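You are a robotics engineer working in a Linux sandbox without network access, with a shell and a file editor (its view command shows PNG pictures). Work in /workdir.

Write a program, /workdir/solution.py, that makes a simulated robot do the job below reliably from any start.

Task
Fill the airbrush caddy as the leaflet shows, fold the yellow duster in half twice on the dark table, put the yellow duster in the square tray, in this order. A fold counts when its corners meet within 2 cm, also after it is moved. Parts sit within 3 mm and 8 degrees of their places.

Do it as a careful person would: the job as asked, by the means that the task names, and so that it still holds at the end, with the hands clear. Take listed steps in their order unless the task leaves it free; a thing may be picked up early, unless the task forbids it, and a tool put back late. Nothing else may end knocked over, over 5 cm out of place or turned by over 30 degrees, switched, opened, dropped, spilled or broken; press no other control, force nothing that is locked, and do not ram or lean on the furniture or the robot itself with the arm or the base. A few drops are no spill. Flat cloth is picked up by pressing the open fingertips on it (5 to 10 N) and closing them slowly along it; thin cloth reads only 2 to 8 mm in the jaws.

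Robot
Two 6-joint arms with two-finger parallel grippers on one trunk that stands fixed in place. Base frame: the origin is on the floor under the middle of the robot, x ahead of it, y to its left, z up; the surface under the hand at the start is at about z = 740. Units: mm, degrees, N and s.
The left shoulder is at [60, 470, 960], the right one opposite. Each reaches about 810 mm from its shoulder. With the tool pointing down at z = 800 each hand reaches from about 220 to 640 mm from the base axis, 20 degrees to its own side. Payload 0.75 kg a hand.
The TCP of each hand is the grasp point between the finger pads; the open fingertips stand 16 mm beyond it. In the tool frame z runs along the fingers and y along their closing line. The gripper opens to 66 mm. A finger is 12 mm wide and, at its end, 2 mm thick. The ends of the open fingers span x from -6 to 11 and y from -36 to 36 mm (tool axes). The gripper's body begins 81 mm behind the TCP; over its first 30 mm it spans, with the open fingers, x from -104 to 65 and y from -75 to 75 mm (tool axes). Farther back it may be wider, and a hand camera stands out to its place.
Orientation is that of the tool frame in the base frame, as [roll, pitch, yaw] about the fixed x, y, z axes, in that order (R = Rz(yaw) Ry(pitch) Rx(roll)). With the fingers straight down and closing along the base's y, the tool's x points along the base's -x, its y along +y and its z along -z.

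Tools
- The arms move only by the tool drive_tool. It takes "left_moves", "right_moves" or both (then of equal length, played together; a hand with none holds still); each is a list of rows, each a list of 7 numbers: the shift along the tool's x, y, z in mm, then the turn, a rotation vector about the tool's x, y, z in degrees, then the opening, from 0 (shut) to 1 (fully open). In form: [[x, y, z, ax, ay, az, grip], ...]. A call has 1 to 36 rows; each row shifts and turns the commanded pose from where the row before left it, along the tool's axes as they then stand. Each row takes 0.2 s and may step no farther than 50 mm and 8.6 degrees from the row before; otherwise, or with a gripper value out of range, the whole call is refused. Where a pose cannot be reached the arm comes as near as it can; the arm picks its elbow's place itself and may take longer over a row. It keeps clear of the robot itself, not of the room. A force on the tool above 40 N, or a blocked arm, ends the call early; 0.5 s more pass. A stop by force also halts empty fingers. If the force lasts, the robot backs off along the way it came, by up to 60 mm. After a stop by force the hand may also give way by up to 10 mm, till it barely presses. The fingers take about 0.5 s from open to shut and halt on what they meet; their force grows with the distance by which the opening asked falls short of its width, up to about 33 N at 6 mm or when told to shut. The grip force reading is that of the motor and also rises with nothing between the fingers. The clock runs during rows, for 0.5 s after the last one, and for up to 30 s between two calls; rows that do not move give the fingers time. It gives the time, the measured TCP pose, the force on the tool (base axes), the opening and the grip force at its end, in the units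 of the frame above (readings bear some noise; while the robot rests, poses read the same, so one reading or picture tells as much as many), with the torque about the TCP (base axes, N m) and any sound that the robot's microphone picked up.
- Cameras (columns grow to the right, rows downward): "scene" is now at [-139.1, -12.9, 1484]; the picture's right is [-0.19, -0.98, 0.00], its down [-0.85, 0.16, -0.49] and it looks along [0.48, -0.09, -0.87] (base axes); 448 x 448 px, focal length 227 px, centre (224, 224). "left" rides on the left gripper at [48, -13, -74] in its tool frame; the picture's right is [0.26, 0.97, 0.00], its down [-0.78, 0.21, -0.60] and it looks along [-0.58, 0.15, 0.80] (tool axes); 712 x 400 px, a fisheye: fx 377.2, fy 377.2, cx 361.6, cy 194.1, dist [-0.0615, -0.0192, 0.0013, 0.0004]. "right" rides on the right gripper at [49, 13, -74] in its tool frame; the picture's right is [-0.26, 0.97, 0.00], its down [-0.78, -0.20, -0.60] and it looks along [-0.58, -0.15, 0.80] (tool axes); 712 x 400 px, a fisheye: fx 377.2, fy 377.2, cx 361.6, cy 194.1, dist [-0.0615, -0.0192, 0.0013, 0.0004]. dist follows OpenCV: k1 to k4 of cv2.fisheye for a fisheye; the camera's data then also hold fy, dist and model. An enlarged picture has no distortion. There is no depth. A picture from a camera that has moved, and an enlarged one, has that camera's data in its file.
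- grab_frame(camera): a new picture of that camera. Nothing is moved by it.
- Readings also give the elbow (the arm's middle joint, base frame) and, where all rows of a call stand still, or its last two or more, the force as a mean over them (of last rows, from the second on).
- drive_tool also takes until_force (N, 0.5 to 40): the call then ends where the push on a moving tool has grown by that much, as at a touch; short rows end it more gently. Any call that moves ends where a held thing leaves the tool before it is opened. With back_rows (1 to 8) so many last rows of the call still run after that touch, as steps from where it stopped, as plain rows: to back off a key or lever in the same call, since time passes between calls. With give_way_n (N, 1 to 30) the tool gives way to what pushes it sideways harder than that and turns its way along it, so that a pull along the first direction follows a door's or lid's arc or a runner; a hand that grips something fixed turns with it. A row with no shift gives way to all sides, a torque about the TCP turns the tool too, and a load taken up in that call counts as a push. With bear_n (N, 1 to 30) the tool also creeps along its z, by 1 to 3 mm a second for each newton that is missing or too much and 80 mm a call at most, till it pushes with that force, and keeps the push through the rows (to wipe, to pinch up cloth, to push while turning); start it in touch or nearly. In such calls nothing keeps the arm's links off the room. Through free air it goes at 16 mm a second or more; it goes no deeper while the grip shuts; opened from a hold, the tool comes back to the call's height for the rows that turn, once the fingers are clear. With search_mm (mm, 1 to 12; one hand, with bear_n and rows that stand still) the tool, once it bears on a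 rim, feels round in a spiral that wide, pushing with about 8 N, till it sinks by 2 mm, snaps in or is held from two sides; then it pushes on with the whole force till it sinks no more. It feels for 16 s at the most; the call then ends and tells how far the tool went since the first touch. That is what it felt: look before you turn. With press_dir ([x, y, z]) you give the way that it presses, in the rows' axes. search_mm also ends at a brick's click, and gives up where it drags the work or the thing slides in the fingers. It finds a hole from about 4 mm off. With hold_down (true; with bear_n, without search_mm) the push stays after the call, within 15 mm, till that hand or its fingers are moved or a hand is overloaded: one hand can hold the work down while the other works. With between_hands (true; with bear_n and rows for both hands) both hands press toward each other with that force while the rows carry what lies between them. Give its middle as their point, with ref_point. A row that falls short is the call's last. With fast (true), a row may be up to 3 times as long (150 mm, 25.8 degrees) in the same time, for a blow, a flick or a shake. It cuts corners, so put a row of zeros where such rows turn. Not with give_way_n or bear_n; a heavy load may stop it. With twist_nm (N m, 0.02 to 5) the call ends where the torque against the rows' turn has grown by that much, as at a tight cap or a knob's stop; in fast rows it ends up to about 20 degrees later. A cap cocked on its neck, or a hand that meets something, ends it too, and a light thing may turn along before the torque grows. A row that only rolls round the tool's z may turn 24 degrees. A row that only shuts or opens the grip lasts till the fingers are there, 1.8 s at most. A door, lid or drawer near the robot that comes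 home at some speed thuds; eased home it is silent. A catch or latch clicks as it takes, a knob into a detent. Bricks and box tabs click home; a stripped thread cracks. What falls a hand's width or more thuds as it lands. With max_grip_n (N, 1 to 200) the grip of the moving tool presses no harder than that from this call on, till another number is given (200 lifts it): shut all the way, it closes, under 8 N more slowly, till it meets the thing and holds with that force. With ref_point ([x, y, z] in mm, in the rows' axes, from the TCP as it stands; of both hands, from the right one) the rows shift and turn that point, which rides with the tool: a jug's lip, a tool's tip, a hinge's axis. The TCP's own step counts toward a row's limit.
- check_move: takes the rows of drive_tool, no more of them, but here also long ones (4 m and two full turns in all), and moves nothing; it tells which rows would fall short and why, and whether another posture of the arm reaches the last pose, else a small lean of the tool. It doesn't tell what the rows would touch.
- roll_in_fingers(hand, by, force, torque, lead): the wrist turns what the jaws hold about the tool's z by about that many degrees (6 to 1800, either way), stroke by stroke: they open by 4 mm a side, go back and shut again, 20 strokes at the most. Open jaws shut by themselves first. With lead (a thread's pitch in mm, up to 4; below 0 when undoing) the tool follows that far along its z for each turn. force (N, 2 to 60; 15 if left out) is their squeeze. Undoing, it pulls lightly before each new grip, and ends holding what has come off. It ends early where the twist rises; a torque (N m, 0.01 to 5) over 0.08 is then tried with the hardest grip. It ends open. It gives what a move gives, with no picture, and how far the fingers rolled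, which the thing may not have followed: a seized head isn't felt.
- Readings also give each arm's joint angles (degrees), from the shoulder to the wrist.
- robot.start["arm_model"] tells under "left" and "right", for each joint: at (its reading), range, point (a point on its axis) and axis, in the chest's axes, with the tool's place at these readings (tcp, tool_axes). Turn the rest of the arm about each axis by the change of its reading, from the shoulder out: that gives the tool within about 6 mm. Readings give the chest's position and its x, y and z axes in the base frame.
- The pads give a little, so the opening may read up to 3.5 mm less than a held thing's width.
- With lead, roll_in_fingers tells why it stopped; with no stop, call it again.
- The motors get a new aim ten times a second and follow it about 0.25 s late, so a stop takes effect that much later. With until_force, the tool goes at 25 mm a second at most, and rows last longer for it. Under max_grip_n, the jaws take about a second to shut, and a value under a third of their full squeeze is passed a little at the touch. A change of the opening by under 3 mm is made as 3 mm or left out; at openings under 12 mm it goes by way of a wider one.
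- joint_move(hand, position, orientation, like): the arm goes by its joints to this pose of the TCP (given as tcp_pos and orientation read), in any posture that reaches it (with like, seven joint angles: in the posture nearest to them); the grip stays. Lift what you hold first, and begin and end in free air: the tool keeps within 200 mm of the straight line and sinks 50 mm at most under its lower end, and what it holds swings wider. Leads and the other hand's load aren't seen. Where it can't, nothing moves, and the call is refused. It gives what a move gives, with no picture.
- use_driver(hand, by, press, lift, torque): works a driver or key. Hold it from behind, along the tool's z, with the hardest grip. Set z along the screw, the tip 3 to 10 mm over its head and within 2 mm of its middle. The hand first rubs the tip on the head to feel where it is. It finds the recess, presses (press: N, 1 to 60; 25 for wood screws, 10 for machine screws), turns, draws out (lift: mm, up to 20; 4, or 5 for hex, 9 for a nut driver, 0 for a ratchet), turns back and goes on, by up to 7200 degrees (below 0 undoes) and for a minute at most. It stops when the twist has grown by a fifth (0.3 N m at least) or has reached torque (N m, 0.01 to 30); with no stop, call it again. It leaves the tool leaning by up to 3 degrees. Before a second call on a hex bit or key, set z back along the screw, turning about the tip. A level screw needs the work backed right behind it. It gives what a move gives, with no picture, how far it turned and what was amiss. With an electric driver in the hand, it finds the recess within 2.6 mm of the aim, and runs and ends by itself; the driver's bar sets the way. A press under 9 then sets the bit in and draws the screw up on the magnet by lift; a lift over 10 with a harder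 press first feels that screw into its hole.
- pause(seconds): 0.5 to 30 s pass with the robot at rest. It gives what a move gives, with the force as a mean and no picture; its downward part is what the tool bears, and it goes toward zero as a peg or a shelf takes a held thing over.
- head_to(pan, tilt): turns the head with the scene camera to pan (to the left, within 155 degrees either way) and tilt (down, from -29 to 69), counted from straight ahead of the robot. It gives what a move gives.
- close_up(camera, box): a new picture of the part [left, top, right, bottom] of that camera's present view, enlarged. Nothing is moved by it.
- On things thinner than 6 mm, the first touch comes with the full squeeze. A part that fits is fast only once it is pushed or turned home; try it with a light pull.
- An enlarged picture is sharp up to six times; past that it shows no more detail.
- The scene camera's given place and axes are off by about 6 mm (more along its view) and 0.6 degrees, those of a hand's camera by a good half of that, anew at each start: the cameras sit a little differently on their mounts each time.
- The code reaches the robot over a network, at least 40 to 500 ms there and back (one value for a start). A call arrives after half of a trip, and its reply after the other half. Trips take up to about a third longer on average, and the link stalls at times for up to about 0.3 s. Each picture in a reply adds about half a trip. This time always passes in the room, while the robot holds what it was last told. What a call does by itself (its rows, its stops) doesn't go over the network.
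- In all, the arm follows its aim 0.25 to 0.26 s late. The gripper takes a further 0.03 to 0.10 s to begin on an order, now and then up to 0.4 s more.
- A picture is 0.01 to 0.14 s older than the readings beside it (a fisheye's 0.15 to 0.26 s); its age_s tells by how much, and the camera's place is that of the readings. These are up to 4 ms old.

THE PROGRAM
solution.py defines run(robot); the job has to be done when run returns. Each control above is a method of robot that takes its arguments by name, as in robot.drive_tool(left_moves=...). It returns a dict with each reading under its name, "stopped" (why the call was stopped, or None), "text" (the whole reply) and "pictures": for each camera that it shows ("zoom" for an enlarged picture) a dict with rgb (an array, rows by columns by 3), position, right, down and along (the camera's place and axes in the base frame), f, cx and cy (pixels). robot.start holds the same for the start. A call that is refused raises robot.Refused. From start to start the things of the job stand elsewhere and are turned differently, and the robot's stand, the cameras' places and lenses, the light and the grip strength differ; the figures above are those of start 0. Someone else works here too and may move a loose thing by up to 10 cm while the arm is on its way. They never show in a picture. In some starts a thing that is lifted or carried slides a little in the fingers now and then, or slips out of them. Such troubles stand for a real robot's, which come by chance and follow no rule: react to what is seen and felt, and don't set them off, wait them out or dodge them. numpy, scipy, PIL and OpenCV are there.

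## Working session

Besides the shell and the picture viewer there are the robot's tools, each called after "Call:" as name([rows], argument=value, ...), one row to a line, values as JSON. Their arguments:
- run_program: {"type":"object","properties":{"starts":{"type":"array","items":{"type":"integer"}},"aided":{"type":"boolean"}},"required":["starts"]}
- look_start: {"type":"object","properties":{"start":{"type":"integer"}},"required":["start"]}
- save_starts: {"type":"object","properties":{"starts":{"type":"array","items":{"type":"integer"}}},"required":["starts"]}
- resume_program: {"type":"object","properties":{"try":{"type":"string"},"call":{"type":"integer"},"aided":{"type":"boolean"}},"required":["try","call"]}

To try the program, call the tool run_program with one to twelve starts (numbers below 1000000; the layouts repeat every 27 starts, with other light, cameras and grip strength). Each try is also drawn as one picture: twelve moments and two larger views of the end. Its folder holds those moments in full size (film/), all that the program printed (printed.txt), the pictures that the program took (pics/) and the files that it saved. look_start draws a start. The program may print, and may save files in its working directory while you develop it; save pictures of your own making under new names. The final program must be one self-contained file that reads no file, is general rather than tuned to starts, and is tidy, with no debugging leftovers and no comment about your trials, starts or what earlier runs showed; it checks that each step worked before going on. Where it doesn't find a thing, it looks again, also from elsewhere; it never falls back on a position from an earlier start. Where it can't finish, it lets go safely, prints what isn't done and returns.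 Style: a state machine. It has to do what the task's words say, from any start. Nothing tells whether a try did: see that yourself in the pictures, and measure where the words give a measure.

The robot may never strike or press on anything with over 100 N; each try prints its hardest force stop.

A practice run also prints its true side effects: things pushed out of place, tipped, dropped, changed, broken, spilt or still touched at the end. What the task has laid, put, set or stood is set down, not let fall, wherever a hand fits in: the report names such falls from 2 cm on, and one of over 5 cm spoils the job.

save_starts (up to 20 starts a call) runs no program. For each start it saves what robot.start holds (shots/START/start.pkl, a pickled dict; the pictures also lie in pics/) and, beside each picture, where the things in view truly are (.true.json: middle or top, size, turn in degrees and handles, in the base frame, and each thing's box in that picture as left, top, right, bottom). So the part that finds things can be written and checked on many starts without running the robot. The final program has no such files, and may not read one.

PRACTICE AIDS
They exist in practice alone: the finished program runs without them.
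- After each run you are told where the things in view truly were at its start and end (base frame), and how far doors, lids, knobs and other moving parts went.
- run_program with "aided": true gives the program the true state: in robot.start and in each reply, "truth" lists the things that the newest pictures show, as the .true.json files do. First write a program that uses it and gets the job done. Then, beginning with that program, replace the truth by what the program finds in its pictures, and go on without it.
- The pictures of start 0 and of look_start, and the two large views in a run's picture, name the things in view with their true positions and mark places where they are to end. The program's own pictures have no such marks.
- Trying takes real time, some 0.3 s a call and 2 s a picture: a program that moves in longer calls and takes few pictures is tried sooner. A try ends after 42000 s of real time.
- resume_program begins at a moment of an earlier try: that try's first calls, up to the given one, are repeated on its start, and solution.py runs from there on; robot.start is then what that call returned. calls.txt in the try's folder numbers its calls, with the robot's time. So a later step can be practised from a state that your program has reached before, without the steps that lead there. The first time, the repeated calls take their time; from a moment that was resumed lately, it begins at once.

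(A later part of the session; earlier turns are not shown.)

```bash
cd /workdir; cat src/35_scene.py; cat dev/hooks.py; cat dev/dry8.py
```

```text
# --------------------------------------------------------------- the scene

class Head:
    """The scene camera, with the correction that makes the table level in its pictures."""
    DOUBT = spread(7, 0.7)

    def __init__(self, link):
        self.link, self.correction, self.tones = link, np.eye(4), np.float32([5.25, -0.04, 0])
        self.f = link.robot.start['pictures']['scene']['f']
        self.eye = np.array(link.robot.start['pictures']['scene']['position'])

    def survey(self, target, columns=3, rows=2, f=1200):
        """Turn to a point and join enlarged pictures into one view."""
        way = target - self.eye
        self.link.call('head_to', pan=float(bearing(way)), tilt=float(np.clip(90 - angle(way, -Z), 0, 68)))
        tile = int(round(448 * self.f / f))
        left, top = 224 - columns * tile // 2, 224 - rows * tile // 2
        boxes = [[left + i * tile, top + j * tile, left + (i + 1) * tile, top + (j + 1) * tile]
                 for j in range(rows) for i in range(columns)]
        view = self.stitch([self.link.call('close_up', camera='scene', box=box)['pictures']['zoom'] for box in boxes], columns)
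        self.T = view.T
        return view

    def glance(self, points):
        """One enlarged picture that holds the points, without turning the head."""
        uv = View(np.zeros((1, 1, 3), np.uint8), self.f, (224, 224), self.T).project(points)
        half = max(np.ptp(uv, axis=0).max() / 2 + 2, 38)
        centre = np.clip((uv.min(0) + uv.max(0)) / 2, half, 448 - half)
        box = np.r_[centre - half, centre + half].astype(int).tolist()
        view = self.stitch([self.link.call('close_up', camera='scene', box=box)['pictures']['zoom']], 1)
        balance(view, self.tones)
        return view

    def stitch(self, tiles, columns):
        """Join tiles, each brought to the exposure of its neighbours."""
        def gain(a, b):
            return np.median((a.mean(0) + 2) / (b.mean(0) + 2))
        images = [tile['rgb'].astype(np.float32) for tile in tiles]
        for k, image in enumerate(images):
            gains = [gain(images[k - columns][-2:], image[:2])] if k >= columns else []
            if k % columns:
                gains.append(gain(images[k - 1][:, -2:].swapaxes(0, 1), image[:, :2].swapaxes(0, 1)))
            image *= np.mean(gains or 1)
        rgb = np.vstack([np.hstack(images[k:k + columns]) for k in range(0, len(images), columns)])
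        first = tiles[0]
        return View(rgb.clip(0, 255).astype(np.uint8), first['f'], (first['cx'], first['cy']),
                    camera_pose(first) @ self.correction)

    def confirms(self, view, world):
        """Whether the caddy is still where it was."""
        caddy = world.caddy
        found = search(caddy, view, spread([2, 2, 0.3], [0.05, 0.05, 1]), world.others())
        return found.found > 0.5 and norm(twist_between(caddy.T, found.T) * (1, 1, 0, 0, 0, 2)) < 2

    def level(self, view, caddy):
        """Fit the caddy and its board, and correct the camera so that they lie flat. Gives the caddy's pose."""
        both = Compound([(CADDY, np.eye(4)), (BOARD, BOARD_FROM_CADDY)], (-91, 0, 0), 230)
        for shape, reaches in ((CADDY, (7, 5, 3.5, 2.5)), (both, (5, 3.5, 2.5, 2, 1.5)), (both, (2, 1.5))):
            H = lever(caddy[:3, 3] - view.eye)
            doubt = H @ self.DOUBT @ H.T + spread([60, 60, 0.1], [0.01, 0.01, 10])
            found = fit(Thing('caddy', shape, caddy), [view], doubt, reaches=reaches)
            if found.found < 0.4:
                raise Trouble('the caddy is not seen')
            error = self.DOUBT @ H.T @ np.linalg.solve(doubt, twist_between(caddy, found.T))
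            level = twisted(view.T, -error)
            seen = level @ inverse(view.T) @ found.T
            caddy = pose(turn(Z * bearing(seen[:3, 0])), (*seen[:2, 3], BOARD_Z))
            self.correction, view.T = self.correction @ inverse(view.T) @ level, level
        return caddy


def find_caddy(view):
    """The rough pose of the caddy, by the pattern of its holes and rings seen from above."""
    low, step, half = np.array([200, -600]), 2.0, 66
    flat = tones(view.from_above(low, (900, 800), BOARD_Z + Caddy.TOP, step)[0]) * View.EDGE_WEIGHTS
    cells = np.dstack(np.meshgrid(*[np.arange(-half, half + 1) * step] * 2, [0], indexing='ij'))
    best = (-1, None)
    for heading in range(-45, 46, 3):
        local = cells @ turn(Z * heading)
        on_top = CADDY.rack.distance(local + Z) < 0
        pattern = np.zeros(local.shape, np.float32)
        for _, ring, place, radius in KIT.values():
            out = norm(local[..., :2] - place) - radius
            pattern[out < Caddy.RING_WIDTH] = np.subtract(TONES[ring][0], TONES['wood'][0]) * View.EDGE_WEIGHTS
            pattern[out < 0] = (-0.6, 0, 0)
        pattern[on_top] -= pattern[on_top].mean(0)
        mask = on_top.astype(np.float32)
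        mean, square = (cv2.filter2D(image, -1, mask / mask.sum()) for image in (flat, flat * flat))
        match = sum(cv2.filter2D(flat[..., k], -1, pattern[..., k] * mask) for k in range(3))
        match /= np.sqrt(((square - mean * mean).sum(-1) + 0.01) * mask.sum() * (pattern[on_top] ** 2).sum())
        cell = np.unravel_index(match.argmax(), match.shape)
        if match[cell] > best[0]:
            best = (match[cell], pose(turn(Z * heading), (*(low + np.array(cell) * step), BOARD_Z)))
    note('caddy match', best[0])  # dev
    if best[0] < 0.4:
        raise Trouble('the caddy is not seen')
    return best[1]


def board_tones(view, world):
    """The board's tones in a view: the reference for that camera's colours."""
    grid = np.stack(np.meshgrid(np.linspace(-160, 10, 18), np.linspace(-140, 140, 28), 0), -1).reshape(-1, 3)
    points = carry(world.board.T, grid)
    points = points[view.visible(points, world.others())]
    if len(points) < 40:
        return None
    return np.median(sample(view.sharp, view.project(points)), 0) / View.EDGE_WEIGHTS


def balance(view, reference):
    """Set a view's reference tones; its exposure is the one that best explains the backdrops."""
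    pixels = view.sharp[::12, ::12].reshape(-1, 3) / View.EDGE_WEIGHTS - reference
    exposures = np.arange(-0.6, 0.61, 0.05, dtype=np.float32)[:, None] * np.float32(X)
    fitness = [np.log(Colours(pixels - exposure).backdrop).mean() - exposure[0] ** 2 for exposure in exposures]
    view.balance = reference + exposures[np.argmax(fitness)]


def attitudes(shape):
    """Rotations in which a part may be found, each with a cost for being unusual."""
    if shape is AIRBRUSH:
        return [(turn(Z * heading) @ turn(X * roll), 0.02) for heading in range(0, 360, 6) for roll in (0, 180)]
    return [(np.eye(3), 0)] + [(turn(Z * heading) @ turn(Y * tilt), cost)
                               for tilt, step, cost in ((24, 45, 0.08), (90, 15, 0.08)) for heading in range(0, 360, step)]


def lowered(world, thing, eye):
    """A thing moved along the line of sight to where it rests on something."""
    way = (thing.middle - eye) / (eye[2] - thing.middle[2])
    points = carry(thing.T, thing.shape.surface(4)[0])
    drops = points[:, 2].min() - TABLE_Z - np.arange(0, 40, 0.5)
    gaps = np.min([floor.distance(points + drops[:, None, None] * way).min(1) for floor in world.floors], 0)
    first = np.argmax(gaps > -1.5)
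    return thing.at(shifted(thing.T, way * drops[first + np.argmax(np.minimum(gaps[first:first + 4], -0.1))]))


def wobble(world, thing):
    """How many mm a thing is from standing steadily on what lies under it."""
    points = carry(thing.T, thing.shape.surface(3)[0])
    gaps = np.min([floor.distance(points) for floor in world.floors], 0)
    weight = carry(thing.T, thing.shape.middle + Y * 16 * (thing.shape is AIRBRUSH))
    for gap in range(1, 12):
        feet = points[gaps < gap, :2].astype(np.float32)
        if len(feet) > 2 and cv2.pointPolygonTest(cv2.convexHull(feet), tuple(weight[:2]), False) >= 0:
            break
    return gap


def merit_of(view, thing, others=()):
    """How well a thing at a pose explains a view: about 1 where it is right."""
    inside, around = view.colour_match(thing, others)
    thing.why = (view.edge_match(thing, others), inside, around)  # dev
    return view.edge_match(thing, others) + 0.7 * (min(inside, 0.75) - around)


def oddness(world, thing):
    """What it takes from a match's merit that the thing is not at rest, is on the caddy or is out of the work area."""
    return (0.025 * max(wobble(world, thing) - 2, 0) + 0.15 * (world.caddy.distance(thing.middle - 25 * Z) < 0)
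            + (not world.reachable(thing.middle)))


def end_for_end(thing):
    """A round part turned over, with its wide body where it was."""
    body = thing.shape.z[thing.shape.r > thing.shape.radius - 0.1]
    return thing.at(thing.T @ pose(turn(X * 180), Z * (body.min() + body.max())))


def apart(a, b):
    """By what angle two poses of a part differ, other than about its own axis if it is round."""
    return norm(twist_between(a.T, b.T)[3:]) if a.shape is AIRBRUSH else angle(a.T[:3, 2], b.T[:3, 2])


def right_way_up(view, thing, others=()):
    """How much better than end for end a round part fits a view, by the edges in which the two differ."""
    traces = [view.trace(each.T, *view.outline(each, others, 0.5)) for each in (thing, end_for_end(thing))]
    scale, strengths = view.scale(thing.middle), []
    if min(len(uv) for uv, _ in traces) < 10:
        return 0.0
    for (uv, normals), (rival, _) in zip(traces, traces[::-1]):
        own = cKDTree(rival).query(uv)[0] > 1.7 * scale
        if own.sum() < 4:
            strengths.append(0.35)
            continue
        across = sample(view.sharp, uv[own] + np.arange(-5, 6)[:, None, None] * normals[own] * scale / 4)
        steps = uniform_filter1d(across[4:] - across[:-4], 1 + own.sum() // 4, axis=1)
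        slope = norm(steps).max(0)
        strengths.append(np.mean(slope ** 2 / (slope ** 2 + 0.05 ** 2)))
    return strengths[0] - strengths[1]


FAINT_COLOURS = ('black', 'brass', 'steel')


class Finder:
    """Finds loose parts anywhere in a view by their colours and outlines."""

    def __init__(self, view, world):
        self.view, self.world = view, world
        self.shrink = max(1.6 * view.scale(view.on_plane(view.size / 2, BOARD_Z)), 1)
        small = cv2.resize(view.rgb, None, fx=1 / self.shrink, fy=1 / self.shrink, interpolation=cv2.INTER_AREA)
        self.colours = Colours(tones(small) - view.balance)
        uv = (np.dstack(np.indices(small.shape[:2])[::-1]) + 0.5) * self.shrink
        ground = view.on_plane(uv, BOARD_Z + 20)
        self.open = ((world.reachable(ground) | world.reachable(view.on_plane(uv, TABLE_Z)))
                     * np.where(world.caddy.distance(ground - 10 * Z) < 0, 0.4, 1))
        self.sure, self.found = [], []

    def spots(self, material, count):
        """Places in the picture with a patch of a colour."""
        likeness = self.colours[material]
        score = (cv2.GaussianBlur(likeness, (0, 0), 3) - cv2.GaussianBlur(likeness, (0, 0), 12)) * self.open
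        spots = (np.array([cell[::-1] for cell in peaks(score, 8, 40) if score[cell] > 0.04]).reshape(-1, 2) + 0.5) * self.shrink
        return spots[self.view.visible(self.view.on_plane(spots, TABLE_Z - 5), self.sure)][:count] if len(spots) else []

    def matches(self, name, uv, key):
        """The best fits of a part whose key colour is near a pixel, each with its merit."""
        view, shape, reach = self.view, shape_of(name), 17
        centre = view.on_plane(uv, BOARD_Z + 10)
        scale = view.scale(centre)
        patch = Patch(view, uv, (1.6 * shape.reach + reach + 5) * scale, scale)
        points, materials = shape.surface(3)
        anchor, rough = points[materials == key].mean(0), []
        for rotation, cost in attitudes(shape):
            lying_cup = key == 'steel' and rotation[2, 2] < 0.5
            thing = Thing(name, shape, pose(rotation, centre - rotation @ (shape.middle if lying_cup else anchor)))
            score = (cv2.GaussianBlur(patch.edge_score(*view.trace(thing.T, *view.outline(thing)), reach * scale), (0, 0), 1)
                     + 0.4 * patch.colour_score(*view.coloured(thing), reach * scale))
            cell = peaks(score, 1, 1)[0]
            shift = view.on_plane(uv + patch.shifts(score)[cell], centre[2]) - centre
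            rough.append((score[cell] - cost, thing.at(shifted(thing.T, shift)), cost))
        rough.sort(key=lambda match: -match[0])
        fits = [self.refined(thing, cost) for merit, thing, cost in rough[:4] if merit > max(0.3, rough[0][0] - 0.15)]
        if shape is not AIRBRUSH:
            fits += [self.refined(end_for_end(thing), 0.08) for _, thing in fits[:2] if thing.T[2, 2] < 0.5]
        if shape is AIRBRUSH and fits:
            best = max(fits, key=lambda match: match[0])[1]
            rolled = [best.at(best.T @ pose(turn(X * roll))) for roll in range(0, 360, 15)]
            rolled = [thing for thing in rolled if -0.5 < thing.T[2, 1] < 0.75]
            rolled.sort(key=lambda thing: 0.02 * wobble(self.world, lowered(self.world, thing, view.eye)) - merit_of(view, thing))
            fits += [self.refined(thing, 0.02) for thing in rolled[:6]]
        return fits

    def refined(self, thing, cost):
        view = self.view
        doubt = spread([4, 4, 1], 7 if cost else 1.5)
        found = fit(lowered(self.world, thing, view.eye), [view], doubt, reaches=(7, 5, 3.5, 2.5, 2, 1.5))
        thing = lowered(self.world, thing.at(found.T), view.eye)
        sight = np.r_[unit(thing.middle - view.eye), 0, 0, 0] * (4 if cost else 1)
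        thing.plain = not cost
        thing.doubt = (np.linalg.inv(np.linalg.inv(doubt) + found.information / 20) + spread([2, 2, 1], 0.7)
                       + np.outer(sight, sight))
        return merit_of(view, thing, self.sure) - cost - oddness(self.world, thing), thing

    def find(self, names):
        """Give each part the best match that no other part has taken."""
        taken, matches = [part for part in self.world.parts.values() if part.name not in names], []
        self.sure = list(taken)
        for name in sorted(names, key=lambda name: (key_colour(name) in FAINT_COLOURS, -shape_of(name).reach)):
            key = key_colour(name)
            own = [match for uv in self.spots(key, 10 if key in FAINT_COLOURS else 4) for match in self.matches(name, uv, key)]
            self.sure += [thing for merit, thing in sorted(own, key=lambda match: -match[0])[:1] if merit > 1.05 and key != 'steel']
            matches += own
        found, self.found = {}, matches
        self.all = matches  # dev
        for merit, thing in sorted(matches, key=lambda match: -match[0]):
            core = carry(thing.T, thing.shape.surface(5)[0] * 0.7 + thing.shape.middle * 0.3)
            disproved = any(name == thing.name and norm(spot - thing.middle) < 25 for name, spot in self.world.disproved)
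            if merit > (0.85 if disproved else 0.6) and thing.name not in found and all(other.distance(core).min() > 0 for other in taken):
                found[thing.name], thing.merit, thing.plain = thing, merit, thing.plain and merit > 0.85
                taken.append(thing)
        return found


class Flat:
    """A thin thing with a closed outline in its xy plane."""

    def __init__(self, outline):
        self.outline, self.middle, self.reach = outline, outline.mean(0), 0

    def edges(self, eye, step):
        return self.outline, unit(np.roll(self.outline, -2, 0) - np.roll(self.outline, 2, 0))


def yellow_outline(view, low, high, height):
    """The outline of the largest yellow patch in a rectangle at one height, and its area."""
    flat, covered = view.from_above(low, high, height, 1)
    image = tones(cv2.GaussianBlur(flat, (0, 0), 0.8)) - view.balance
    mask = cv2.morphologyEx(np.uint8(Colours(image).yellowness * covered > 0.5), cv2.MORPH_OPEN, np.ones((3, 3), np.uint8))
    # The sheen on a fold and the line of a hem are less yellow than the rest.
    pale = (image[..., 2] > 0.22) & (image[..., 0] > -0.1)
    mask |= cv2.morphologyEx(mask, cv2.MORPH_CLOSE, np.ones((15, 15), np.uint8)) & pale
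    mask |= cv2.morphologyEx(mask, cv2.MORPH_CLOSE, np.ones((7, 7), np.uint8)) & (image[..., 2] > 0.22)
    contours = cv2.findContours(mask, cv2.RETR_EXTERNAL, cv2.CHAIN_APPROX_NONE)[0]
    if not contours or max(map(cv2.contourArea, contours)) < 150:
        raise Trouble('the duster is not seen')
    contour = max(contours, key=cv2.contourArea)
    return np.c_[contour[:, 0, ::-1] + low, np.full(len(contour), height)], cv2.contourArea(contour)


def cloth_rim(view, near, reach=50):
    """The duster's outline round a place."""
    return yellow_outline(view, near[:2] - reach, near[:2] + reach, near[2])[0]


def cloth_corner(view, near, outward, reach=50):
    """The duster's corner that points outward, sought round a place."""
    rim, outward = cloth_rim(view, near, reach), unit(outward)
    along = rim @ outward
    corner = rim[along > along.max() - 1].mean(0) + outward
    if abs(corner - near).max() > reach - 3 or not view.visible(corner + np.outer((2, 4), outward), []).all():
        raise Trouble("the duster's corner is not seen")
    return corner


class Cloth:
    """The duster's outline and corners as a view shows them, taken to lie at one height."""

    def __init__(self, view, height=TABLE_Z + 1):
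        rim, self.area = yellow_outline(view, (150, -800), (850, 700), height)
        if self.area < 6000:
            raise Trouble('the duster is not seen')
        self.whole = view.covers(view.project(rim), 6).all()
        self.middle = rim.mean(0)
        self.outline = rim + unit(rim - self.middle) * 0.5
        self.heading = (cv2.minAreaRect(np.float32(rim[:, :2]))[2] + 45) % 90 - 45
        self.size = np.ptp(rim @ turn(Z * self.heading), axis=0)[:2]
        # Near right, far right, far left, near left.
        self.corners = np.array([self.outline[np.argmax(self.outline @ towards(self.heading + diagonal))]
                                 for diagonal in (-135, -45, 45, 135)])
        self.span = (1, -1, -1, 1) @ self.corners / 2       # from the far edge to the near one
        self.width = norm(self.corners[3] - self.corners[0])

    @property
    def folds(self):
        """How many folds the outline's size tells of; None where it fits no number."""
        for folds, size in enumerate(((262, 262), (262, 132), (135, 135))):
            if abs(self.size - size).max() < 30 and self.area > 0.8 * self.size.prod():
                return folds
        return None

    def edge_near(self, point, outward):
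        """Where a line through a point leaves the duster."""
        offsets = self.outline - point
        along = offsets @ outward
        return point + outward * along[norm(offsets - np.outer(along, outward)) < 5].max(initial=-99)

    def landmark(self):
        smooth = sum(np.roll(self.outline, k, 0) for k in range(-2, 3))[::4] / 5
        return Thing('duster', Flat(smooth - self.middle), pose(position=self.middle), spread([1.5, 1.5, 1], 0.3))


def find_tray(view):
    """The tray, as a light square on dark ground."""
    low, step, half = np.array([150, -800]), 4.0, 42
    flat, covered = view.from_above(low, (850, 700), TABLE_Z + 12, step)
    image = tones(flat) - view.balance
    light = np.clip(image[..., 0] - 2 * abs(image[..., 2] - 0.12) + 0.25, 0, 0.4) / 0.4
    cells = np.dstack(np.meshgrid(*[np.arange(-half, half + 1) * step] * 2, [0], indexing='ij'))
    best = (-1, None)
    for heading in range(-45, 45, 5):
        out = abs(cells @ turn(Z * heading)).max(-1)
        inside, border = np.float32(out < 92), np.float32((out > 108) & (out < 120))
        score = (cv2.filter2D(np.float32(light * covered), -1, inside / inside.sum())
                 - cv2.filter2D(np.float32(np.where(covered, light, 0.7)), -1, border / border.sum()))
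        cell = np.unravel_index(score.argmax(), score.shape)
        if score[cell] > best[0]:
            best = (score[cell], pose(turn(Z * heading), (*(low + np.array(cell) * step), TABLE_Z)))
    note('tray match', best[0], best[1][:3, 3])  # dev
    if best[0] < 0.5:
        raise Trouble('the tray is not seen')
    tray = Thing('tray', TRAY, best[1])
    found = search(tray, view, spread([4, 4, 0.3], [0.1, 0.1, 2]))
    return tray.at(found.T) if found.found > 0.5 else tray


# ======================================================== dev hooks
import pickle, time, os
np.set_printoptions(linewidth=200, suppress=True, precision=2)
_LOG = []
_state = {'n': 0, 'calls': 0, 'pics': 0, 't': 0}
def note(*a):
    with open('notes.txt', 'a') as f:
        print(f"[{_state['calls']} {_state['t']:.0f}s]", *[np.round(x, 2) if isinstance(x, (np.ndarray, float, list)) else x for x in a], file=f)
def _overlay(view, thing, T, others, tag):
    im = (255 * (view.rgb[:, :, ::-1] / 255) ** .75).astype('u1').copy()
    for TT, col in ((thing.T, (255, 255, 0)), (T, (255, 0, 255))):
        p, _ = view.outline(thing.at(TT), others)
        for u, v in view.project(carry(TT, p))[::1 if TT is T else 3] - .5: cv2.circle(im, (int(u * 16), int(v * 16)), 18, col, -1, cv2.LINE_AA, 4)
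    _state['n'] += 1; os.makedirs('ov', exist_ok=True); name = f"{_state['calls']:03d}_{_state['n']:03d}"
    cv2.putText(im, name + ' ' + tag, (5, 22), 0, .7, (0, 255, 0), 2); cv2.imwrite(f'ov/{name}.jpg', im)
_search = search
def search(thing, view, doubt, others=()):
    f = _search(thing, view, doubt, others)
    note('  search', thing.name, twist_between(thing.T, f.T), round(f.found, 2), f.count)
    _overlay(view, thing, f.T, others, f'{thing.name} {f.found:.2f}')
    return f
_call = Link.call
def _logged(self, control, **k):
    r = _call(self, control, **k); _state['calls'] += 1; _state['t'] = r.get('time_s', _state['t'])
    if r.get('stopped'): note('STOPPED', r['stopped'])
    if control == 'drive_tool': [note('TEXT', l[:200]) for l in r['text'].split('\n') if any(w in l for w in ('reach', 'heard', 'sound'))]
    with open('calls.pkl', 'ab') as f: pickle.dump((control, k, dict(r)), f)
    return r
Link.call = _logged
def truth_things(reply):
    t = reply.get('truth') or []
    return {x['name']: x for x in (t['things'] if isinstance(t, dict) else t)}

_find = Finder.find
def _find_logged(self, names):
    t0 = time.process_time(); found = _find(self, names); v = self.view
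    _state['n'] += 1; name = f"{_state['calls']:03d}_{_state['n']:03d}"; os.makedirs('ov', exist_ok=True)
    pickle.dump(dict(rgb=v.rgb, f=v.f, centre=v.centre, T=v.T, balance=v.balance, hand=v.hand and (v.hand.shape.half * 2 - 1, v.hand.T), caddy=self.world.caddy.T,
                     parts={n: p.T for n, p in self.world.parts.items()}, names=names), open(f'ov/{name}.pkl', 'wb'))
    im = (255 * (v.rgb[:, :, ::-1] / 255) ** .75).astype('u1').copy()
    for t in found.values():
        for u, w in v.project(carry(t.T, v.outline(t)[0])) - .5: cv2.circle(im, (int(u * 16), int(w * 16)), 14, (255, 0, 255), -1, cv2.LINE_AA, 4)
        rival = max([m for m, o in self.all if o.name == t.name and (norm(o.middle - t.middle) > 8 or angle(o.T[:3, 2], t.T[:3, 2]) > 30)] + [0])
        if len(names) < 3 or not t.plain or t.merit < .9 or rival > t.merit - .1:
            note('  found', t.name, t.middle, t.T[:3, 2], round(t.merit, 2), np.array(t.why), 'rival', round(rival, 2))
    cv2.putText(im, name + ' find', (5, 22), 0, .7, (0, 255, 0), 2); cv2.imwrite(f'ov/{name}.jpg', im)
    note('FIND', len(found), 'of', len(names), str([n for n in names if n not in found]), round(time.process_time() - t0), 's')
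    return found
Finder.find = _find_logged
def _freeze(o):
    for k in ('AIRBRUSH', 'CADDY', 'BOARD', 'TRAY'):
        if o is globals()[k]: return ('@', k)
    for k in KIT:
        if o is KIT[k][0]: return ('@kit', k)
    if isinstance(o, (Link, Planner)): return ('@' + type(o).__name__,)
    if globals().get(type(o).__name__) is type(o) and hasattr(o, '__dict__') and not isinstance(o, dict): return ('@obj', type(o).__name__, _freeze(o.__dict__))
    if type(o) is dict: return {k: _freeze(v) for k, v in o.items()}
    if type(o) is list: return [_freeze(v) for v in o]
    return o
def _thaw(o, link):
    if type(o) is tuple and o and isinstance(o[0], str) and o[0][0] == '@':
        if o[0] == '@': return globals()[o[1]]
        if o[0] == '@kit': return KIT[o[1]][0]
        if o[0] == '@Link': return link
        if o[0] == '@Planner': return None
        x = object.__new__(globals()[o[1]]); x.__dict__.update(_thaw(o[2], link)); return x
    if type(o) is dict: return {k: _thaw(v, link) for k, v in o.items()}
    if type(o) is list: return [_thaw(v, link) for v in o]
    return o
def save_job(job, tag):
    os.makedirs('jobs', exist_ok=True); pickle.dump((_freeze(job), dict(_state)), open(f"jobs/{_state['calls']}.pkl", 'wb')); note('STATE', tag)
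def load_job(robot, path):
    frozen, state = pickle.load(open(path, 'rb')); link = Link(robot); job = _thaw(frozen, link); _state.update(state)
    job.world.__dict__.pop('floors', 0); job.world.set_caddy(job.world.caddy.T); job.planner = Planner(job.world, job.arms); return job
from fake import *
CENTRES={0:(422,-174),1:(472,-124),2:(472,-74),3:(472,-174),4:(422,-74),5:(522,-24),6:(422,-24),8:(522,26),9:(472,-24),10:(522,-124),18:(422,27),21:(422,-124),26:(522,-124)}
RealCloth=Cloth
def fake_cloth(c,sx,sy,h=-1.3):
    d=object.__new__(RealCloth); k=np.array([(-1,-1,0),(1,-1,0),(1,1,0),(-1,1,0)])*(sx/2,sy/2,0)@turn(Z*h).T+(*c,741); d.corners=k; d.middle=k.mean(0); d.area=sx*sy; d.whole=True; d.size=np.array([sx,sy])
    d.outline=np.vstack([np.linspace(k[i],k[(i+1)%4],200) for i in range(4)]); d.heading=h; return d
for k in('probe','mark','dump','save_job','record','seen','keep'): G[k]=lambda *a,**k:None
last={}
def cc(view,near,out,reach=0):
    if view is not None and view.hand is not None:
        arm=last['arm']; loc=carry(inverse(view.T),near); off=np.arctan2(norm(loc[:2]),loc[2]); L=arm.lens
        uv=unit(loc[:2])*off*(1+np.polyval([*L['dist'][::-1],0],off**2))*L['f']+(L['cx'],L['cy']); last.setdefault('v',[]).append(int(uv[1]))
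    last['c']=near; return near
G['cloth_corner']=cc; G['cloth_rim']=lambda v,e,r=0:e[None]; Head.glance=lambda s,p:type('V',(),dict(hand=None))()
lk=Arm.look
def look(s,p): last['arm']=s; return lk(s,p)
Arm.look=look
lg,tk=Pinch.let_go,Pinch.take
def let(s): last['att']=s.attitudes.ravel().astype(int).tolist(); lg(s); s.arms[0].link.robot.width=0.
def take(s,p): s.arms[0].link.robot.width=4; e=tk(s,p); last['grip']=s.leans.astype(int).tolist()+[a.q[3:].astype(int).tolist() for a in s.arms]; return e
Pinch.let_go,Pinch.take=let,take
def lo(s,t):
    for a in s.arms: park(s.world,a)
Job.look_over=lo
import traceback
def after(s,t,state): out.append(f"FAIL {t} "+' '.join(x.name+str(x.lineno) for x in traceback.extract_tb(t.__traceback__)[2:7])); print(out[-1]); [park(None,a) for a in s.arms]; return s.see_duster
Job.after=after
exec(sys.argv[1]) if len(sys.argv)>1 else 0
for n,c in CENTRES.items():
    if len(sys.argv)>2 and str(n) not in sys.argv[2].split(','): continue
    open('notes.txt','w'); t0=time.time()
    f=Fake('005_start6'); job=Job(f); job.world=w=World(pose(None,(c[0]+130,c[1]+314,750))); tray=Thing('tray',TRAY,pose(None,(c[0],c[1]-271,740))); G['find_tray']=lambda v:tray
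    for name in Job.PARTS: w.parts[name]=Thing(name,shape_of(name),w.place(name))
    job.placed=list(Job.PARTS)
    for a in job.arms: park(None,a); a.calibrated=True
    y=np.clip(-160,c[1]-271+141,c[1]+163-139)+66; x=max(c[0]-25,422); out=[]; y2=np.clip(-60,c[1]-271+220,c[1]+163-105)
    seq=[fake_cloth((c[0]+12,c[1]+27) if n==26 else c,263,260),fake_cloth((x,y),260,133,0),fake_cloth((max(c[0]-167+35,335)+67,y),135,133,0),fake_cloth((c[0],c[1]-271),135,135)]
    def nxt(v):
        if 'grip' in last: out.append(f"{last['grip']}{last.get('att')} v{last.get('v')}")
        last.clear(); return seq.pop(0)
    G['Cloth']=nxt
    G['_job'][0]=job; G['_n'][0]=n; job.run(job.see_duster)
    print(n,c,' | '.join(out).replace(', ',','),round(f.t),round(time.time()-t0),flush=True)
```

```bash
cd /workdir; cat src/10_geometry.py | head -40; cat src/40_arm.py
```

```text
"""Fill the airbrush caddy, fold the duster twice and lay it in the tray.

Units are mm and degrees. A pose is a 4x4 matrix. A twist is a shift and a
rotation vector, in world axes, about the origin of the pose it applies to.
The world is the robot's base frame as the levelled scene camera sees it.
"""
import itertools
import re
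from collections import Counter, namedtuple
from contextlib import suppress

import cv2
import numpy as np
from scipy.linalg import block_diag
from scipy.ndimage import uniform_filter1d
from scipy.spatial import cKDTree
from scipy.spatial.transform import Rotation

cv2.setNumThreads(1)

X, Y, Z = np.eye(3)
RAD = np.pi / 180


# ---------------------------------------------------------------- geometry

def norm(v):
    return np.linalg.norm(v, axis=-1)


def unit(v):
    v = np.asarray(v, float)
    return v / np.maximum(norm(v), 1e-9)[..., None]


def turn(vector):
    return cv2.Rodrigues(np.asarray(vector, float) * RAD)[0]


def turn_of(matrix):


# -------------------------------------------------------------------- arms

class Trouble(Exception):
    """A step did not work as planned."""


class Link:
    """The robot's controls and its newest readings."""

    def __init__(self, robot):
        self.robot, self.readings = robot, robot.start

    def call(self, control, **arguments):
        try:
            reply = getattr(self.robot, control)(**arguments)
        except self.robot.Refused as refusal:
            raise Trouble(f'{control} was refused: {refusal}') from refusal
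        if 'left_tcp_pos' in reply:
            self.readings = reply
        return reply


def hinge(axis, degrees):
    """Rotations about one base axis, for any array of angles."""
    cross = np.cross(np.eye(3), axis)
    radians = np.asarray(degrees)[..., None, None] * RAD
    return np.eye(3) + np.sin(radians) * cross + (1 - np.cos(radians)) * cross @ cross


class Chain:
    """An arm's kinematics as its motors read them. Works on stacks of poses and of joint angles."""
    UPPER_ARM, FOREARM, HAND = np.array([59.55, 0, 300]), 300.0, 199.74

    def __init__(self, side):
        self.side, self.shoulder = side, np.array([60, 470 * side, 960.0])

    def forward(self, q):
        q = np.moveaxis(q, -1, 0)
        upper = hinge(Z, -self.side * q[0]) @ hinge(Y, q[1])
        fore = upper @ hinge(Y, q[2])
        tool = fore @ hinge(Z, -self.side * q[3]) @ hinge(Y, q[4]) @ hinge(Z, -self.side * q[5])
        T = np.tile(np.eye(4), q.shape[1:] + (1, 1))
        T[..., :3, :3] = tool
        T[..., :3, 3] = self.shoulder + upper @ self.UPPER_ARM + fore[..., 2] * self.FOREARM + tool[..., 2] * self.HAND
        return T

    def joints(self, T):
        """Joint angles with the elbow up; the elbow is straight where the pose is out of reach."""
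        x, y, z = np.moveaxis(T[..., :3, 3] - T[..., :3, 2] * self.HAND - self.shoulder, -1, 0)
        upper, crook = norm(self.UPPER_ARM), np.arctan2(self.UPPER_ARM[0], self.UPPER_ARM[2])
        cosine = (x * x + y * y + z * z - upper ** 2 - self.FOREARM ** 2) / (2 * upper * self.FOREARM)
        bend = np.arccos(np.clip(cosine, -1, 1))
        lift = np.arctan2(np.hypot(x, y), z) - np.arctan2(self.FOREARM * np.sin(bend), upper + self.FOREARM * np.cos(bend))
        swivel = np.arctan2(y, x)
        wrist = hinge(Y, -(lift + bend) / RAD) @ hinge(Z, -swivel / RAD) @ T[..., :3, :3]
        return np.stack([-self.side * swivel, lift - crook, bend + crook,
                         -self.side * np.arctan2(wrist[..., 1, 2], wrist[..., 0, 2]),
                         np.arccos(np.clip(wrist[..., 2, 2], -1, 1)),
                         -self.side * np.arctan2(wrist[..., 2, 1], -wrist[..., 2, 0])], -1) / RAD


class Calibration:
    """A Kalman filter for how the true hand and its camera lie off the readings."""
    OFFSET, SAG, BASE, MOUNT, LOCAL = slice(0, 6), slice(6, 12), slice(12, 18), slice(18, 24), slice(24, 30)
    LOCAL_DOUBT = spread(1.5, 0.3)

    def __init__(self, chain, mount):
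        self.chain, self.mount, self.state = chain, mount, np.zeros(30)
        self.doubt = block_diag(np.eye(6) * 2.0 ** 2, np.eye(6) * 0.6 ** 2, spread([7, 7, 3], [0.25, 0.25, 0.7]),
                                spread([2.2, 2.2, 5.5], 0.35, mount[:3, :3]), self.LOCAL_DOUBT)

    def bend(self, q, state):
        """What the true joint angles have over the read ones: offsets, and sag under the arm's weight."""
        _, upper, elbow, roll, pitch, _ = np.moveaxis(q * RAD, -1, 0)
        fore = upper + elbow
        loads = [0 * fore, 0.6 * (np.sin(upper + 0.2) + np.sin(fore)), np.sin(fore),
                 np.sin(fore) * np.sin(roll) * np.sin(pitch),
                 np.cos(fore) * np.sin(pitch) + np.sin(fore) * np.cos(roll) * np.cos(pitch), 0 * fore]
        return state[self.OFFSET] + state[self.SAG] * np.stack(loads, -1)

    def base(self, state):
        shoulder = pose(position=self.chain.shoulder)
        return twisted(shoulder, state[self.BASE]) @ inverse(shoulder)

    def tool(self, q, state=None):
        state = self.state if state is None else state
        return twisted(self.base(state) @ self.chain.forward(q + self.bend(q, state)), state[self.LOCAL])

    def joints(self, T):
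        true = self.chain.joints(inverse(self.base(self.state)) @ twisted(T, -self.state[self.LOCAL]))
        return true - self.bend(true - self.bend(true, self.state), self.state)

    def camera(self, q, state=None):
        state = self.state if state is None else state
        return self.tool(q, state) @ twisted(self.mount, state[self.MOUNT])

    def sensitivity(self, apparent):
        """How the state changes `apparent(state)`, a pose."""
        now = apparent(self.state)
        return np.array([twist_between(now, apparent(self.state + 0.01 * e)) / 0.01 for e in np.eye(30)]).T

    def learn(self, H, doubt, twist, information):
        """Take in that a thing, expected with covariance `doubt`, was seen off by `twist`."""
        weight = np.linalg.inv(doubt)
        gain = self.doubt @ H.T @ weight
        self.state = self.state - gain @ twist
        self.doubt = self.doubt - gain @ (doubt - np.linalg.inv(weight + information)) @ gain.T

    def wander(self, travel):
        """The error that the joint model leaves changes as the arm moves."""
        keep = np.ones(30)
        keep[self.LOCAL] = np.exp(-travel / 400 - 0.002)
        self.state, self.doubt = self.state * keep, self.doubt * np.outer(keep, keep)
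        self.doubt[self.LOCAL, self.LOCAL] += self.LOCAL_DOUBT * (1 - keep[-1] ** 2)


def eased(count):
    t = np.arange(1, count + 1) / count
    return t * t * (3 - 2 * t)


def row_count(A, B, pace):
    """How many rows an eased move takes at a share of the top speed."""
    twist = twist_between(A, B)
    return int(np.ceil(1 + 1.5 * max(norm(twist[:3]) / 45, norm(twist[3:]) / 8) / pace))


def straight(A, B, pace=0.6, count=None):
    twist = twist_between(A, B)
    return np.array([twisted(A, twist * t) for t in eased(count or row_count(A, B, pace))])


class Arm:
    """One arm. Poses are true tool poses in the world; routes are lists of read joint angles."""
    LOWEST = np.array([-150, -90, 19, -160, 8, -172])
    HIGHEST = np.array([150, 68.5, 165, 160, 122, 172])
    STIFFNESS = 1.4     # N m per degree
    WIDEST, LEAST_STEP = 66.0, 0.025

    def __init__(self, link, name):
        self.link, self.name, self.side = link, name, 1 if name == 'left' else -1
        self.chain = Chain(self.side)
        self.lens = link.robot.start['pictures'][name]
        self.calibration = Calibration(self.chain, inverse(self.read_pose()) @ camera_pose(self.lens))
        self.calibrated, self.knows_duster, self.last_look = False, False, self.q
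        # Friction: what each joint reads over its command after moving down (row 0) or up (row 1).
        self.lag = np.array([[0.3, 1.8, 1.1, 0.25, 0.15, 0.35], [-0.3, 0.2, 0.1, -0.25, -0.15, -0.35]])
        self.aim, self.aim_known = self.chain.forward(self.q - self.lag.mean(0)), False
        self.grip, self.held, self.parked = 1.0, None, False
        self.tones = np.float32([5.25, -0.04, 0])

    def read(self, key):
        return self.link.readings[f'{self.name}_{key}']

    def read_pose(self):
        return pose(Rotation.from_euler('xyz', self.read('orientation'), degrees=True).as_matrix(), self.read('tcp_pos'))

    @property
    def q(self):
        coarse = np.delete(np.array(self.read('joint angles'), float), 2)
        fine = self.chain.joints(self.read_pose())
        return fine if abs(fine - coarse).max() < 2 else coarse

    @property
    def T(self):
        return self.calibration.tool(self.q)

    def uncertainty(self, T):
        """The standard deviation of the tool's place at a pose, in mm."""
        q = self.calibration.joints(T)
        H = self.calibration.sensitivity(lambda state: self.calibration.tool(q, state))[:3]
        return np.sqrt(np.linalg.eigvalsh(H @ self.calibration.doubt @ H.T)[-1])

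    @property
    def opening(self):
        return self.read('opening')

    def margin(self, q):
        """Degrees to the nearest limit of each joint."""
        return np.minimum(q - self.LOWEST, self.HIGHEST - q)

    def route(self, poses):
        q = self.calibration.joints(poses)
        if self.margin(q).min() < -1.4 or abs(np.diff(np.vstack([self.q, q]), axis=0)).max() > 60:
            raise Trouble('a pose is out of reach')
        return q

    def aims(self, route, relax):
        """Commanded poses that lead the joints along a route in spite of their friction.
        With `relax`, joints that have no way to go are commanded so that they stay well stuck."""
        lag, before, out = self.q - self.chain.joints(self.aim), self.q, []
        if relax:
            lag[2:] = self.lag.mean(0)[2:]
        for q in route:
            moving = abs(q - before) > self.LEAST_STEP
            lag = np.where(moving, self.lag[(q > before) * 1, np.arange(6)], lag)
            before = np.where(moving, q, before)
            out.append(self.chain.forward(before - lag))
        return out

    def learn_lag(self, before, route):
        """Update the friction estimate from where a free move ended."""
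        lag = self.q - self.chain.joints(self.aim)
        steps = np.diff(np.vstack([before, route]), axis=0)
        for joint, asked in enumerate(steps.T):
            tail = np.cumsum(asked[::-1])
            if abs(tail).max() > self.LEAST_STEP:
                up = int(tail[np.argmax(abs(tail) > self.LEAST_STEP)] > 0)
                change = lag[joint] - self.lag[up, joint]
                self.lag[up, joint] += 0.6 * change
                self.lag[1 - up, joint] += 0.3 * change * (len(route) > 8)
        middle, half = self.lag.mean(0), np.maximum((self.lag[0] - self.lag[1]) / 2, 0.02)
        self.lag = middle + np.outer((1, -1), half)

    def follow(self, route, opening=None, free=True, **options):
        return drive({self: route}, opening, free, **options)

    def move(self, T, opening=None, pace=0.6, free=True, **options):
        """Go straight to a pose."""
        return self.follow(self.route(straight(self.T, T, pace)), opening, free, **options)

    def miss(self, T, point):
        """How far a point of the tool is from where the pose T would put it."""
        return carry(T, point) - carry(self.T, point)

    def settle(self, T, point=(0, 0, 10), within=0.6, tries=3):
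        """Correct the pose until a point of the tool is in its place."""
        if norm(twist_between(self.T, T)[3:]) > 1.5:
            self.move(T, pace=0.3)
        settle({self: carry(T, point)}, point, within, tries)

    def levers(self, q, point):
        """How a point of the tool moves for a degree of each joint."""
        places = [carry(self.calibration.tool(q + step), point) for step in np.vstack([np.zeros(6), np.eye(6) / 10])]
        return 10 * (places[1:] - places[0]).T

    def nudge(self, point, goal):
        """A short route that takes a point of the tool to a goal; the wrist, which sticks, is left alone."""
        J = self.levers(self.q, point)[:, :3]
        step = np.r_[np.linalg.solve(J.T @ J + 0.3 * np.eye(3), J.T @ (goal - carry(self.T, point))), 0, 0, 0]
        return self.q + step * np.array([[0.5], [1]])

    def shoulder_step(self, point, goal):
        """The step of the two shoulder joints, which alone move smoothly, that takes a point of the tool to the height
        and bearing of a goal; and by how much it then falls short of the goal."""
        step, outward = np.zeros(6), unit((goal - self.chain.shoulder) * (1, 1, 0))
        for _ in range(2):
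            *turns, short = np.linalg.solve(np.c_[self.levers(self.q + step, point)[:, :2], outward],
                                            goal - carry(self.calibration.tool(self.q + step), point))
            step[:2] += turns
        return step, short

    def line_up(self, point, goal, height):
        """Hold a point of the tool at a height over a goal, so that the shoulder's lift alone lowers it onto that."""
        for _ in range(7):
            (step, short), J = self.shoulder_step(point, goal), self.levers(self.q, point)
            note('  line', short, step[0] * norm(J[:, 0]), carry(self.T, point)[2] - goal[2], self.q - self.chain.joints(self.aim))  # dev
            if abs(short) < 0.55 and abs(step[0]) * norm(J[:, 0]) < 0.4:
                return
            fixes = np.array([np.linalg.solve(J[:, [0, 1, joint]], goal - carry(self.T, point) - J @ step) for joint in (2, 3, 4)])
            joint = 2 + np.argmin(abs(fixes[:, 2]) * (3, 1.3, 1))
            away = np.zeros(6)
            if abs(short) >= 0.55:
                step[[0, 1, joint]] += np.clip(fixes[joint - 2], -3, 3)
                # A joint that sticks ends where it should only at the end of a brisk move.
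                away[joint] = 1.3 * np.sign(J[2, joint])
            step[1] += height / J[2, 1]
            step[1] *= abs(step[1] * J[2, 1]) > 2
            self.follow(self.q + step + np.outer((1, 1, 0) if away.any() else (0,), away), relax=True)

    def jump(self, q):
        """Go by joint_move, which also tells the commanded pose anew."""
        aim = self.chain.forward(q - self.lag.mean(0))
        reply = self.link.call('joint_move', hand=self.name, position=aim[:3, 3].tolist(),
                               orientation=Rotation.from_matrix(aim[:3, :3]).as_euler('xyz', degrees=True).tolist(),
                               like=np.insert(q, 2, 0).tolist())
        self.aim, self.aim_known = aim, not reply['stopped']

    def pushing(self, poses, force):
        """A route that asks the soft joints so far beyond poses that the tool pushes with a force on what it touches."""
        route = self.route(np.array(poses))
        return route + force @ self.levers(route[-1], np.zeros(3)) / RAD / 1000 / self.STIFFNESS

    def check_hold(self, width):
        if self.opening < width - 6:
            name, self.held = self.held.name, None
            raise Trouble(f'the {name} has slipped from the fingers')

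    def set_opening(self, opening, **options):
        self.follow([self.q], opening, False, **options)

    def look(self, points):
        """An enlarged picture of the hand camera that holds the points."""
        self.calibration.wander(abs(self.q - self.last_look) @ (8, 8, 6, 4, 4, 2))
        self.last_look = self.q
        T, lens = self.calibration.camera(self.q), self.lens
        local = carry(inverse(T), points)
        off_axis = np.minimum(np.arctan2(norm(local[:, :2]), local[:, 2]), 1.0)
        radius = off_axis * (1 + np.polyval([*lens['dist'][::-1], 0], off_axis ** 2))
        uv = unit(local[:, :2]) * radius[:, None] * lens['f'] + (lens['cx'], lens['cy'])
        size = np.array(lens['rgb'].shape[1::-1])
        half = np.minimum(np.clip(np.ptp(uv, axis=0).max() / 2 + 6, 65, 260), size / 2)
        centre = np.clip((uv.min(0) + uv.max(0)) / 2, half, size - half)
        box = np.r_[centre - half, centre + half].astype(int).tolist()
        picture = self.link.call('close_up', camera=self.name, box=box)['pictures']['zoom']
        view = View(picture['rgb'], picture['f'], (picture['cx'], picture['cy']), T,
                    Thing('fingers', Fingers(self.opening), self.T))
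        balance(view, self.tones)
        return view

    def observe(self, view, thing, others=(), least=0.5):
        """Find a thing near its expected pose, and learn about the arm from it. Gives the thing as seen, or None."""
        calibration, q = self.calibration, self.q
        seen_from_camera = inverse(view.T) @ thing.T
        H = calibration.sensitivity(lambda state: calibration.camera(q, state) @ seen_from_camera)
        doubt = H @ calibration.doubt @ H.T + thing.doubt
        found = search(thing, view, doubt, others)
        if found.found < least or found.count < 20:
            return None
        if surprise(thing.T, found.T, doubt) < 45:
            calibration.learn(H, doubt, twist_between(thing.T, found.T), found.information / 4)
        correction = calibration.camera(q) @ inverse(view.T)
        view.T, view.hand = calibration.camera(q), view.hand.at(self.T)
        seen = thing.at(correction @ found.T)
        seen.doubt = np.linalg.inv(np.linalg.inv(thing.doubt) + found.information / 20) + spread(0.7, 0.7)
        return seen

    def find_fingertips(self):
        """Learn where the hand camera sits from the fingertips in its picture."""
        calibration, tips = self.calibration, Thing('fingertips', Fingertips(self.opening), np.eye(4))
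        view = self.look(carry(self.T, [(x, y, 16) for x in (-25, 20) for y in (-55, 55)]))
        view.T, view.hand = twisted(calibration.mount, calibration.state[calibration.MOUNT]), None
        H = calibration.sensitivity(lambda state: twisted(calibration.mount, state[calibration.MOUNT]) @ inverse(view.T))
        doubt = H @ calibration.doubt @ H.T + spread(0.15, 0.2)
        found = search(tips, view, doubt)
        if found.found > 0.6:
            calibration.learn(H, doubt, twist_between(tips.T, found.T), found.information / 4)
        return found.found > 0.6


def drive(routes, opening=None, free=True, expect_stop=False, relax=False, **options):
    """Play routes of equal length for one or both arms. `opening` is one width or one for each row."""
    arms = list(routes)
    link, before = arms[0].link, [arm.q for arm in arms]
    aims = [arm.aims(routes[arm], relax) for arm in arms]
    rows = [[] for _ in arms]
    for index, goals in enumerate(zip(*aims)):
        twists = [twist_between(arm.aim, goal) for arm, goal in zip(arms, goals)]
        pieces = int(max(max(norm(twist[:3]) / 49, norm(twist[3:]) / 8.5) for twist in twists)) + 1
        for arm, twist, moves in zip(arms, twists, rows):
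            if opening is not None:
                arm.grip = float(np.clip(np.broadcast_to(opening, len(aims[0]))[index] / arm.WIDEST, 0, 1))
            for _ in range(pieces):
                moves.append([*(twist[:3] @ arm.aim[:3, :3] / pieces), *(twist[3:] @ arm.aim[:3, :3] / pieces), arm.grip])
                arm.aim = twisted(arm.aim, twist / pieces)
    for arm, moves in zip(arms, rows):
        moves.append([0, 0, 0, 0, 0, 0, arm.grip])
        arm.parked = False
    calls = np.array_split(np.array(rows), (len(rows[0]) + 35) // 36, axis=1)
    for call in calls:
        try:
            reply = link.call('drive_tool', **options, **{f'{arm.name}_moves': moves.tolist() for arm, moves in zip(arms, call)})
            short = max(map(float, re.findall(r'short by ([\d.]+) mm', reply['text'])), default=0)
            stopped = reply['stopped'] or (short > 4 and 'a pose was not reached')
        except Trouble as refusal:
            stopped = str(refusal)
        if stopped:
            for arm in arms:
                arm.aim, arm.aim_known = arm.chain.forward(arm.q - arm.lag.mean(0)), False
            if expect_stop:
                return stopped
            raise Trouble(f'the move was stopped: {stopped}')
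    if free:
        for arm, q in zip(arms, before):
            arm.learn_lag(q, routes[arm])
    return None


def settle(goals, point, within, tries, weights=(1, 1, 0.5)):
    """Correct one or both arms until a point of each tool is at its goal."""
    for _ in range(tries):
        routes = {arm: arm.nudge(point, goal) for arm, goal in goals.items()
                  if norm((goal - carry(arm.T, point)) * weights) >= within}
        if routes:
            drive(routes)
```

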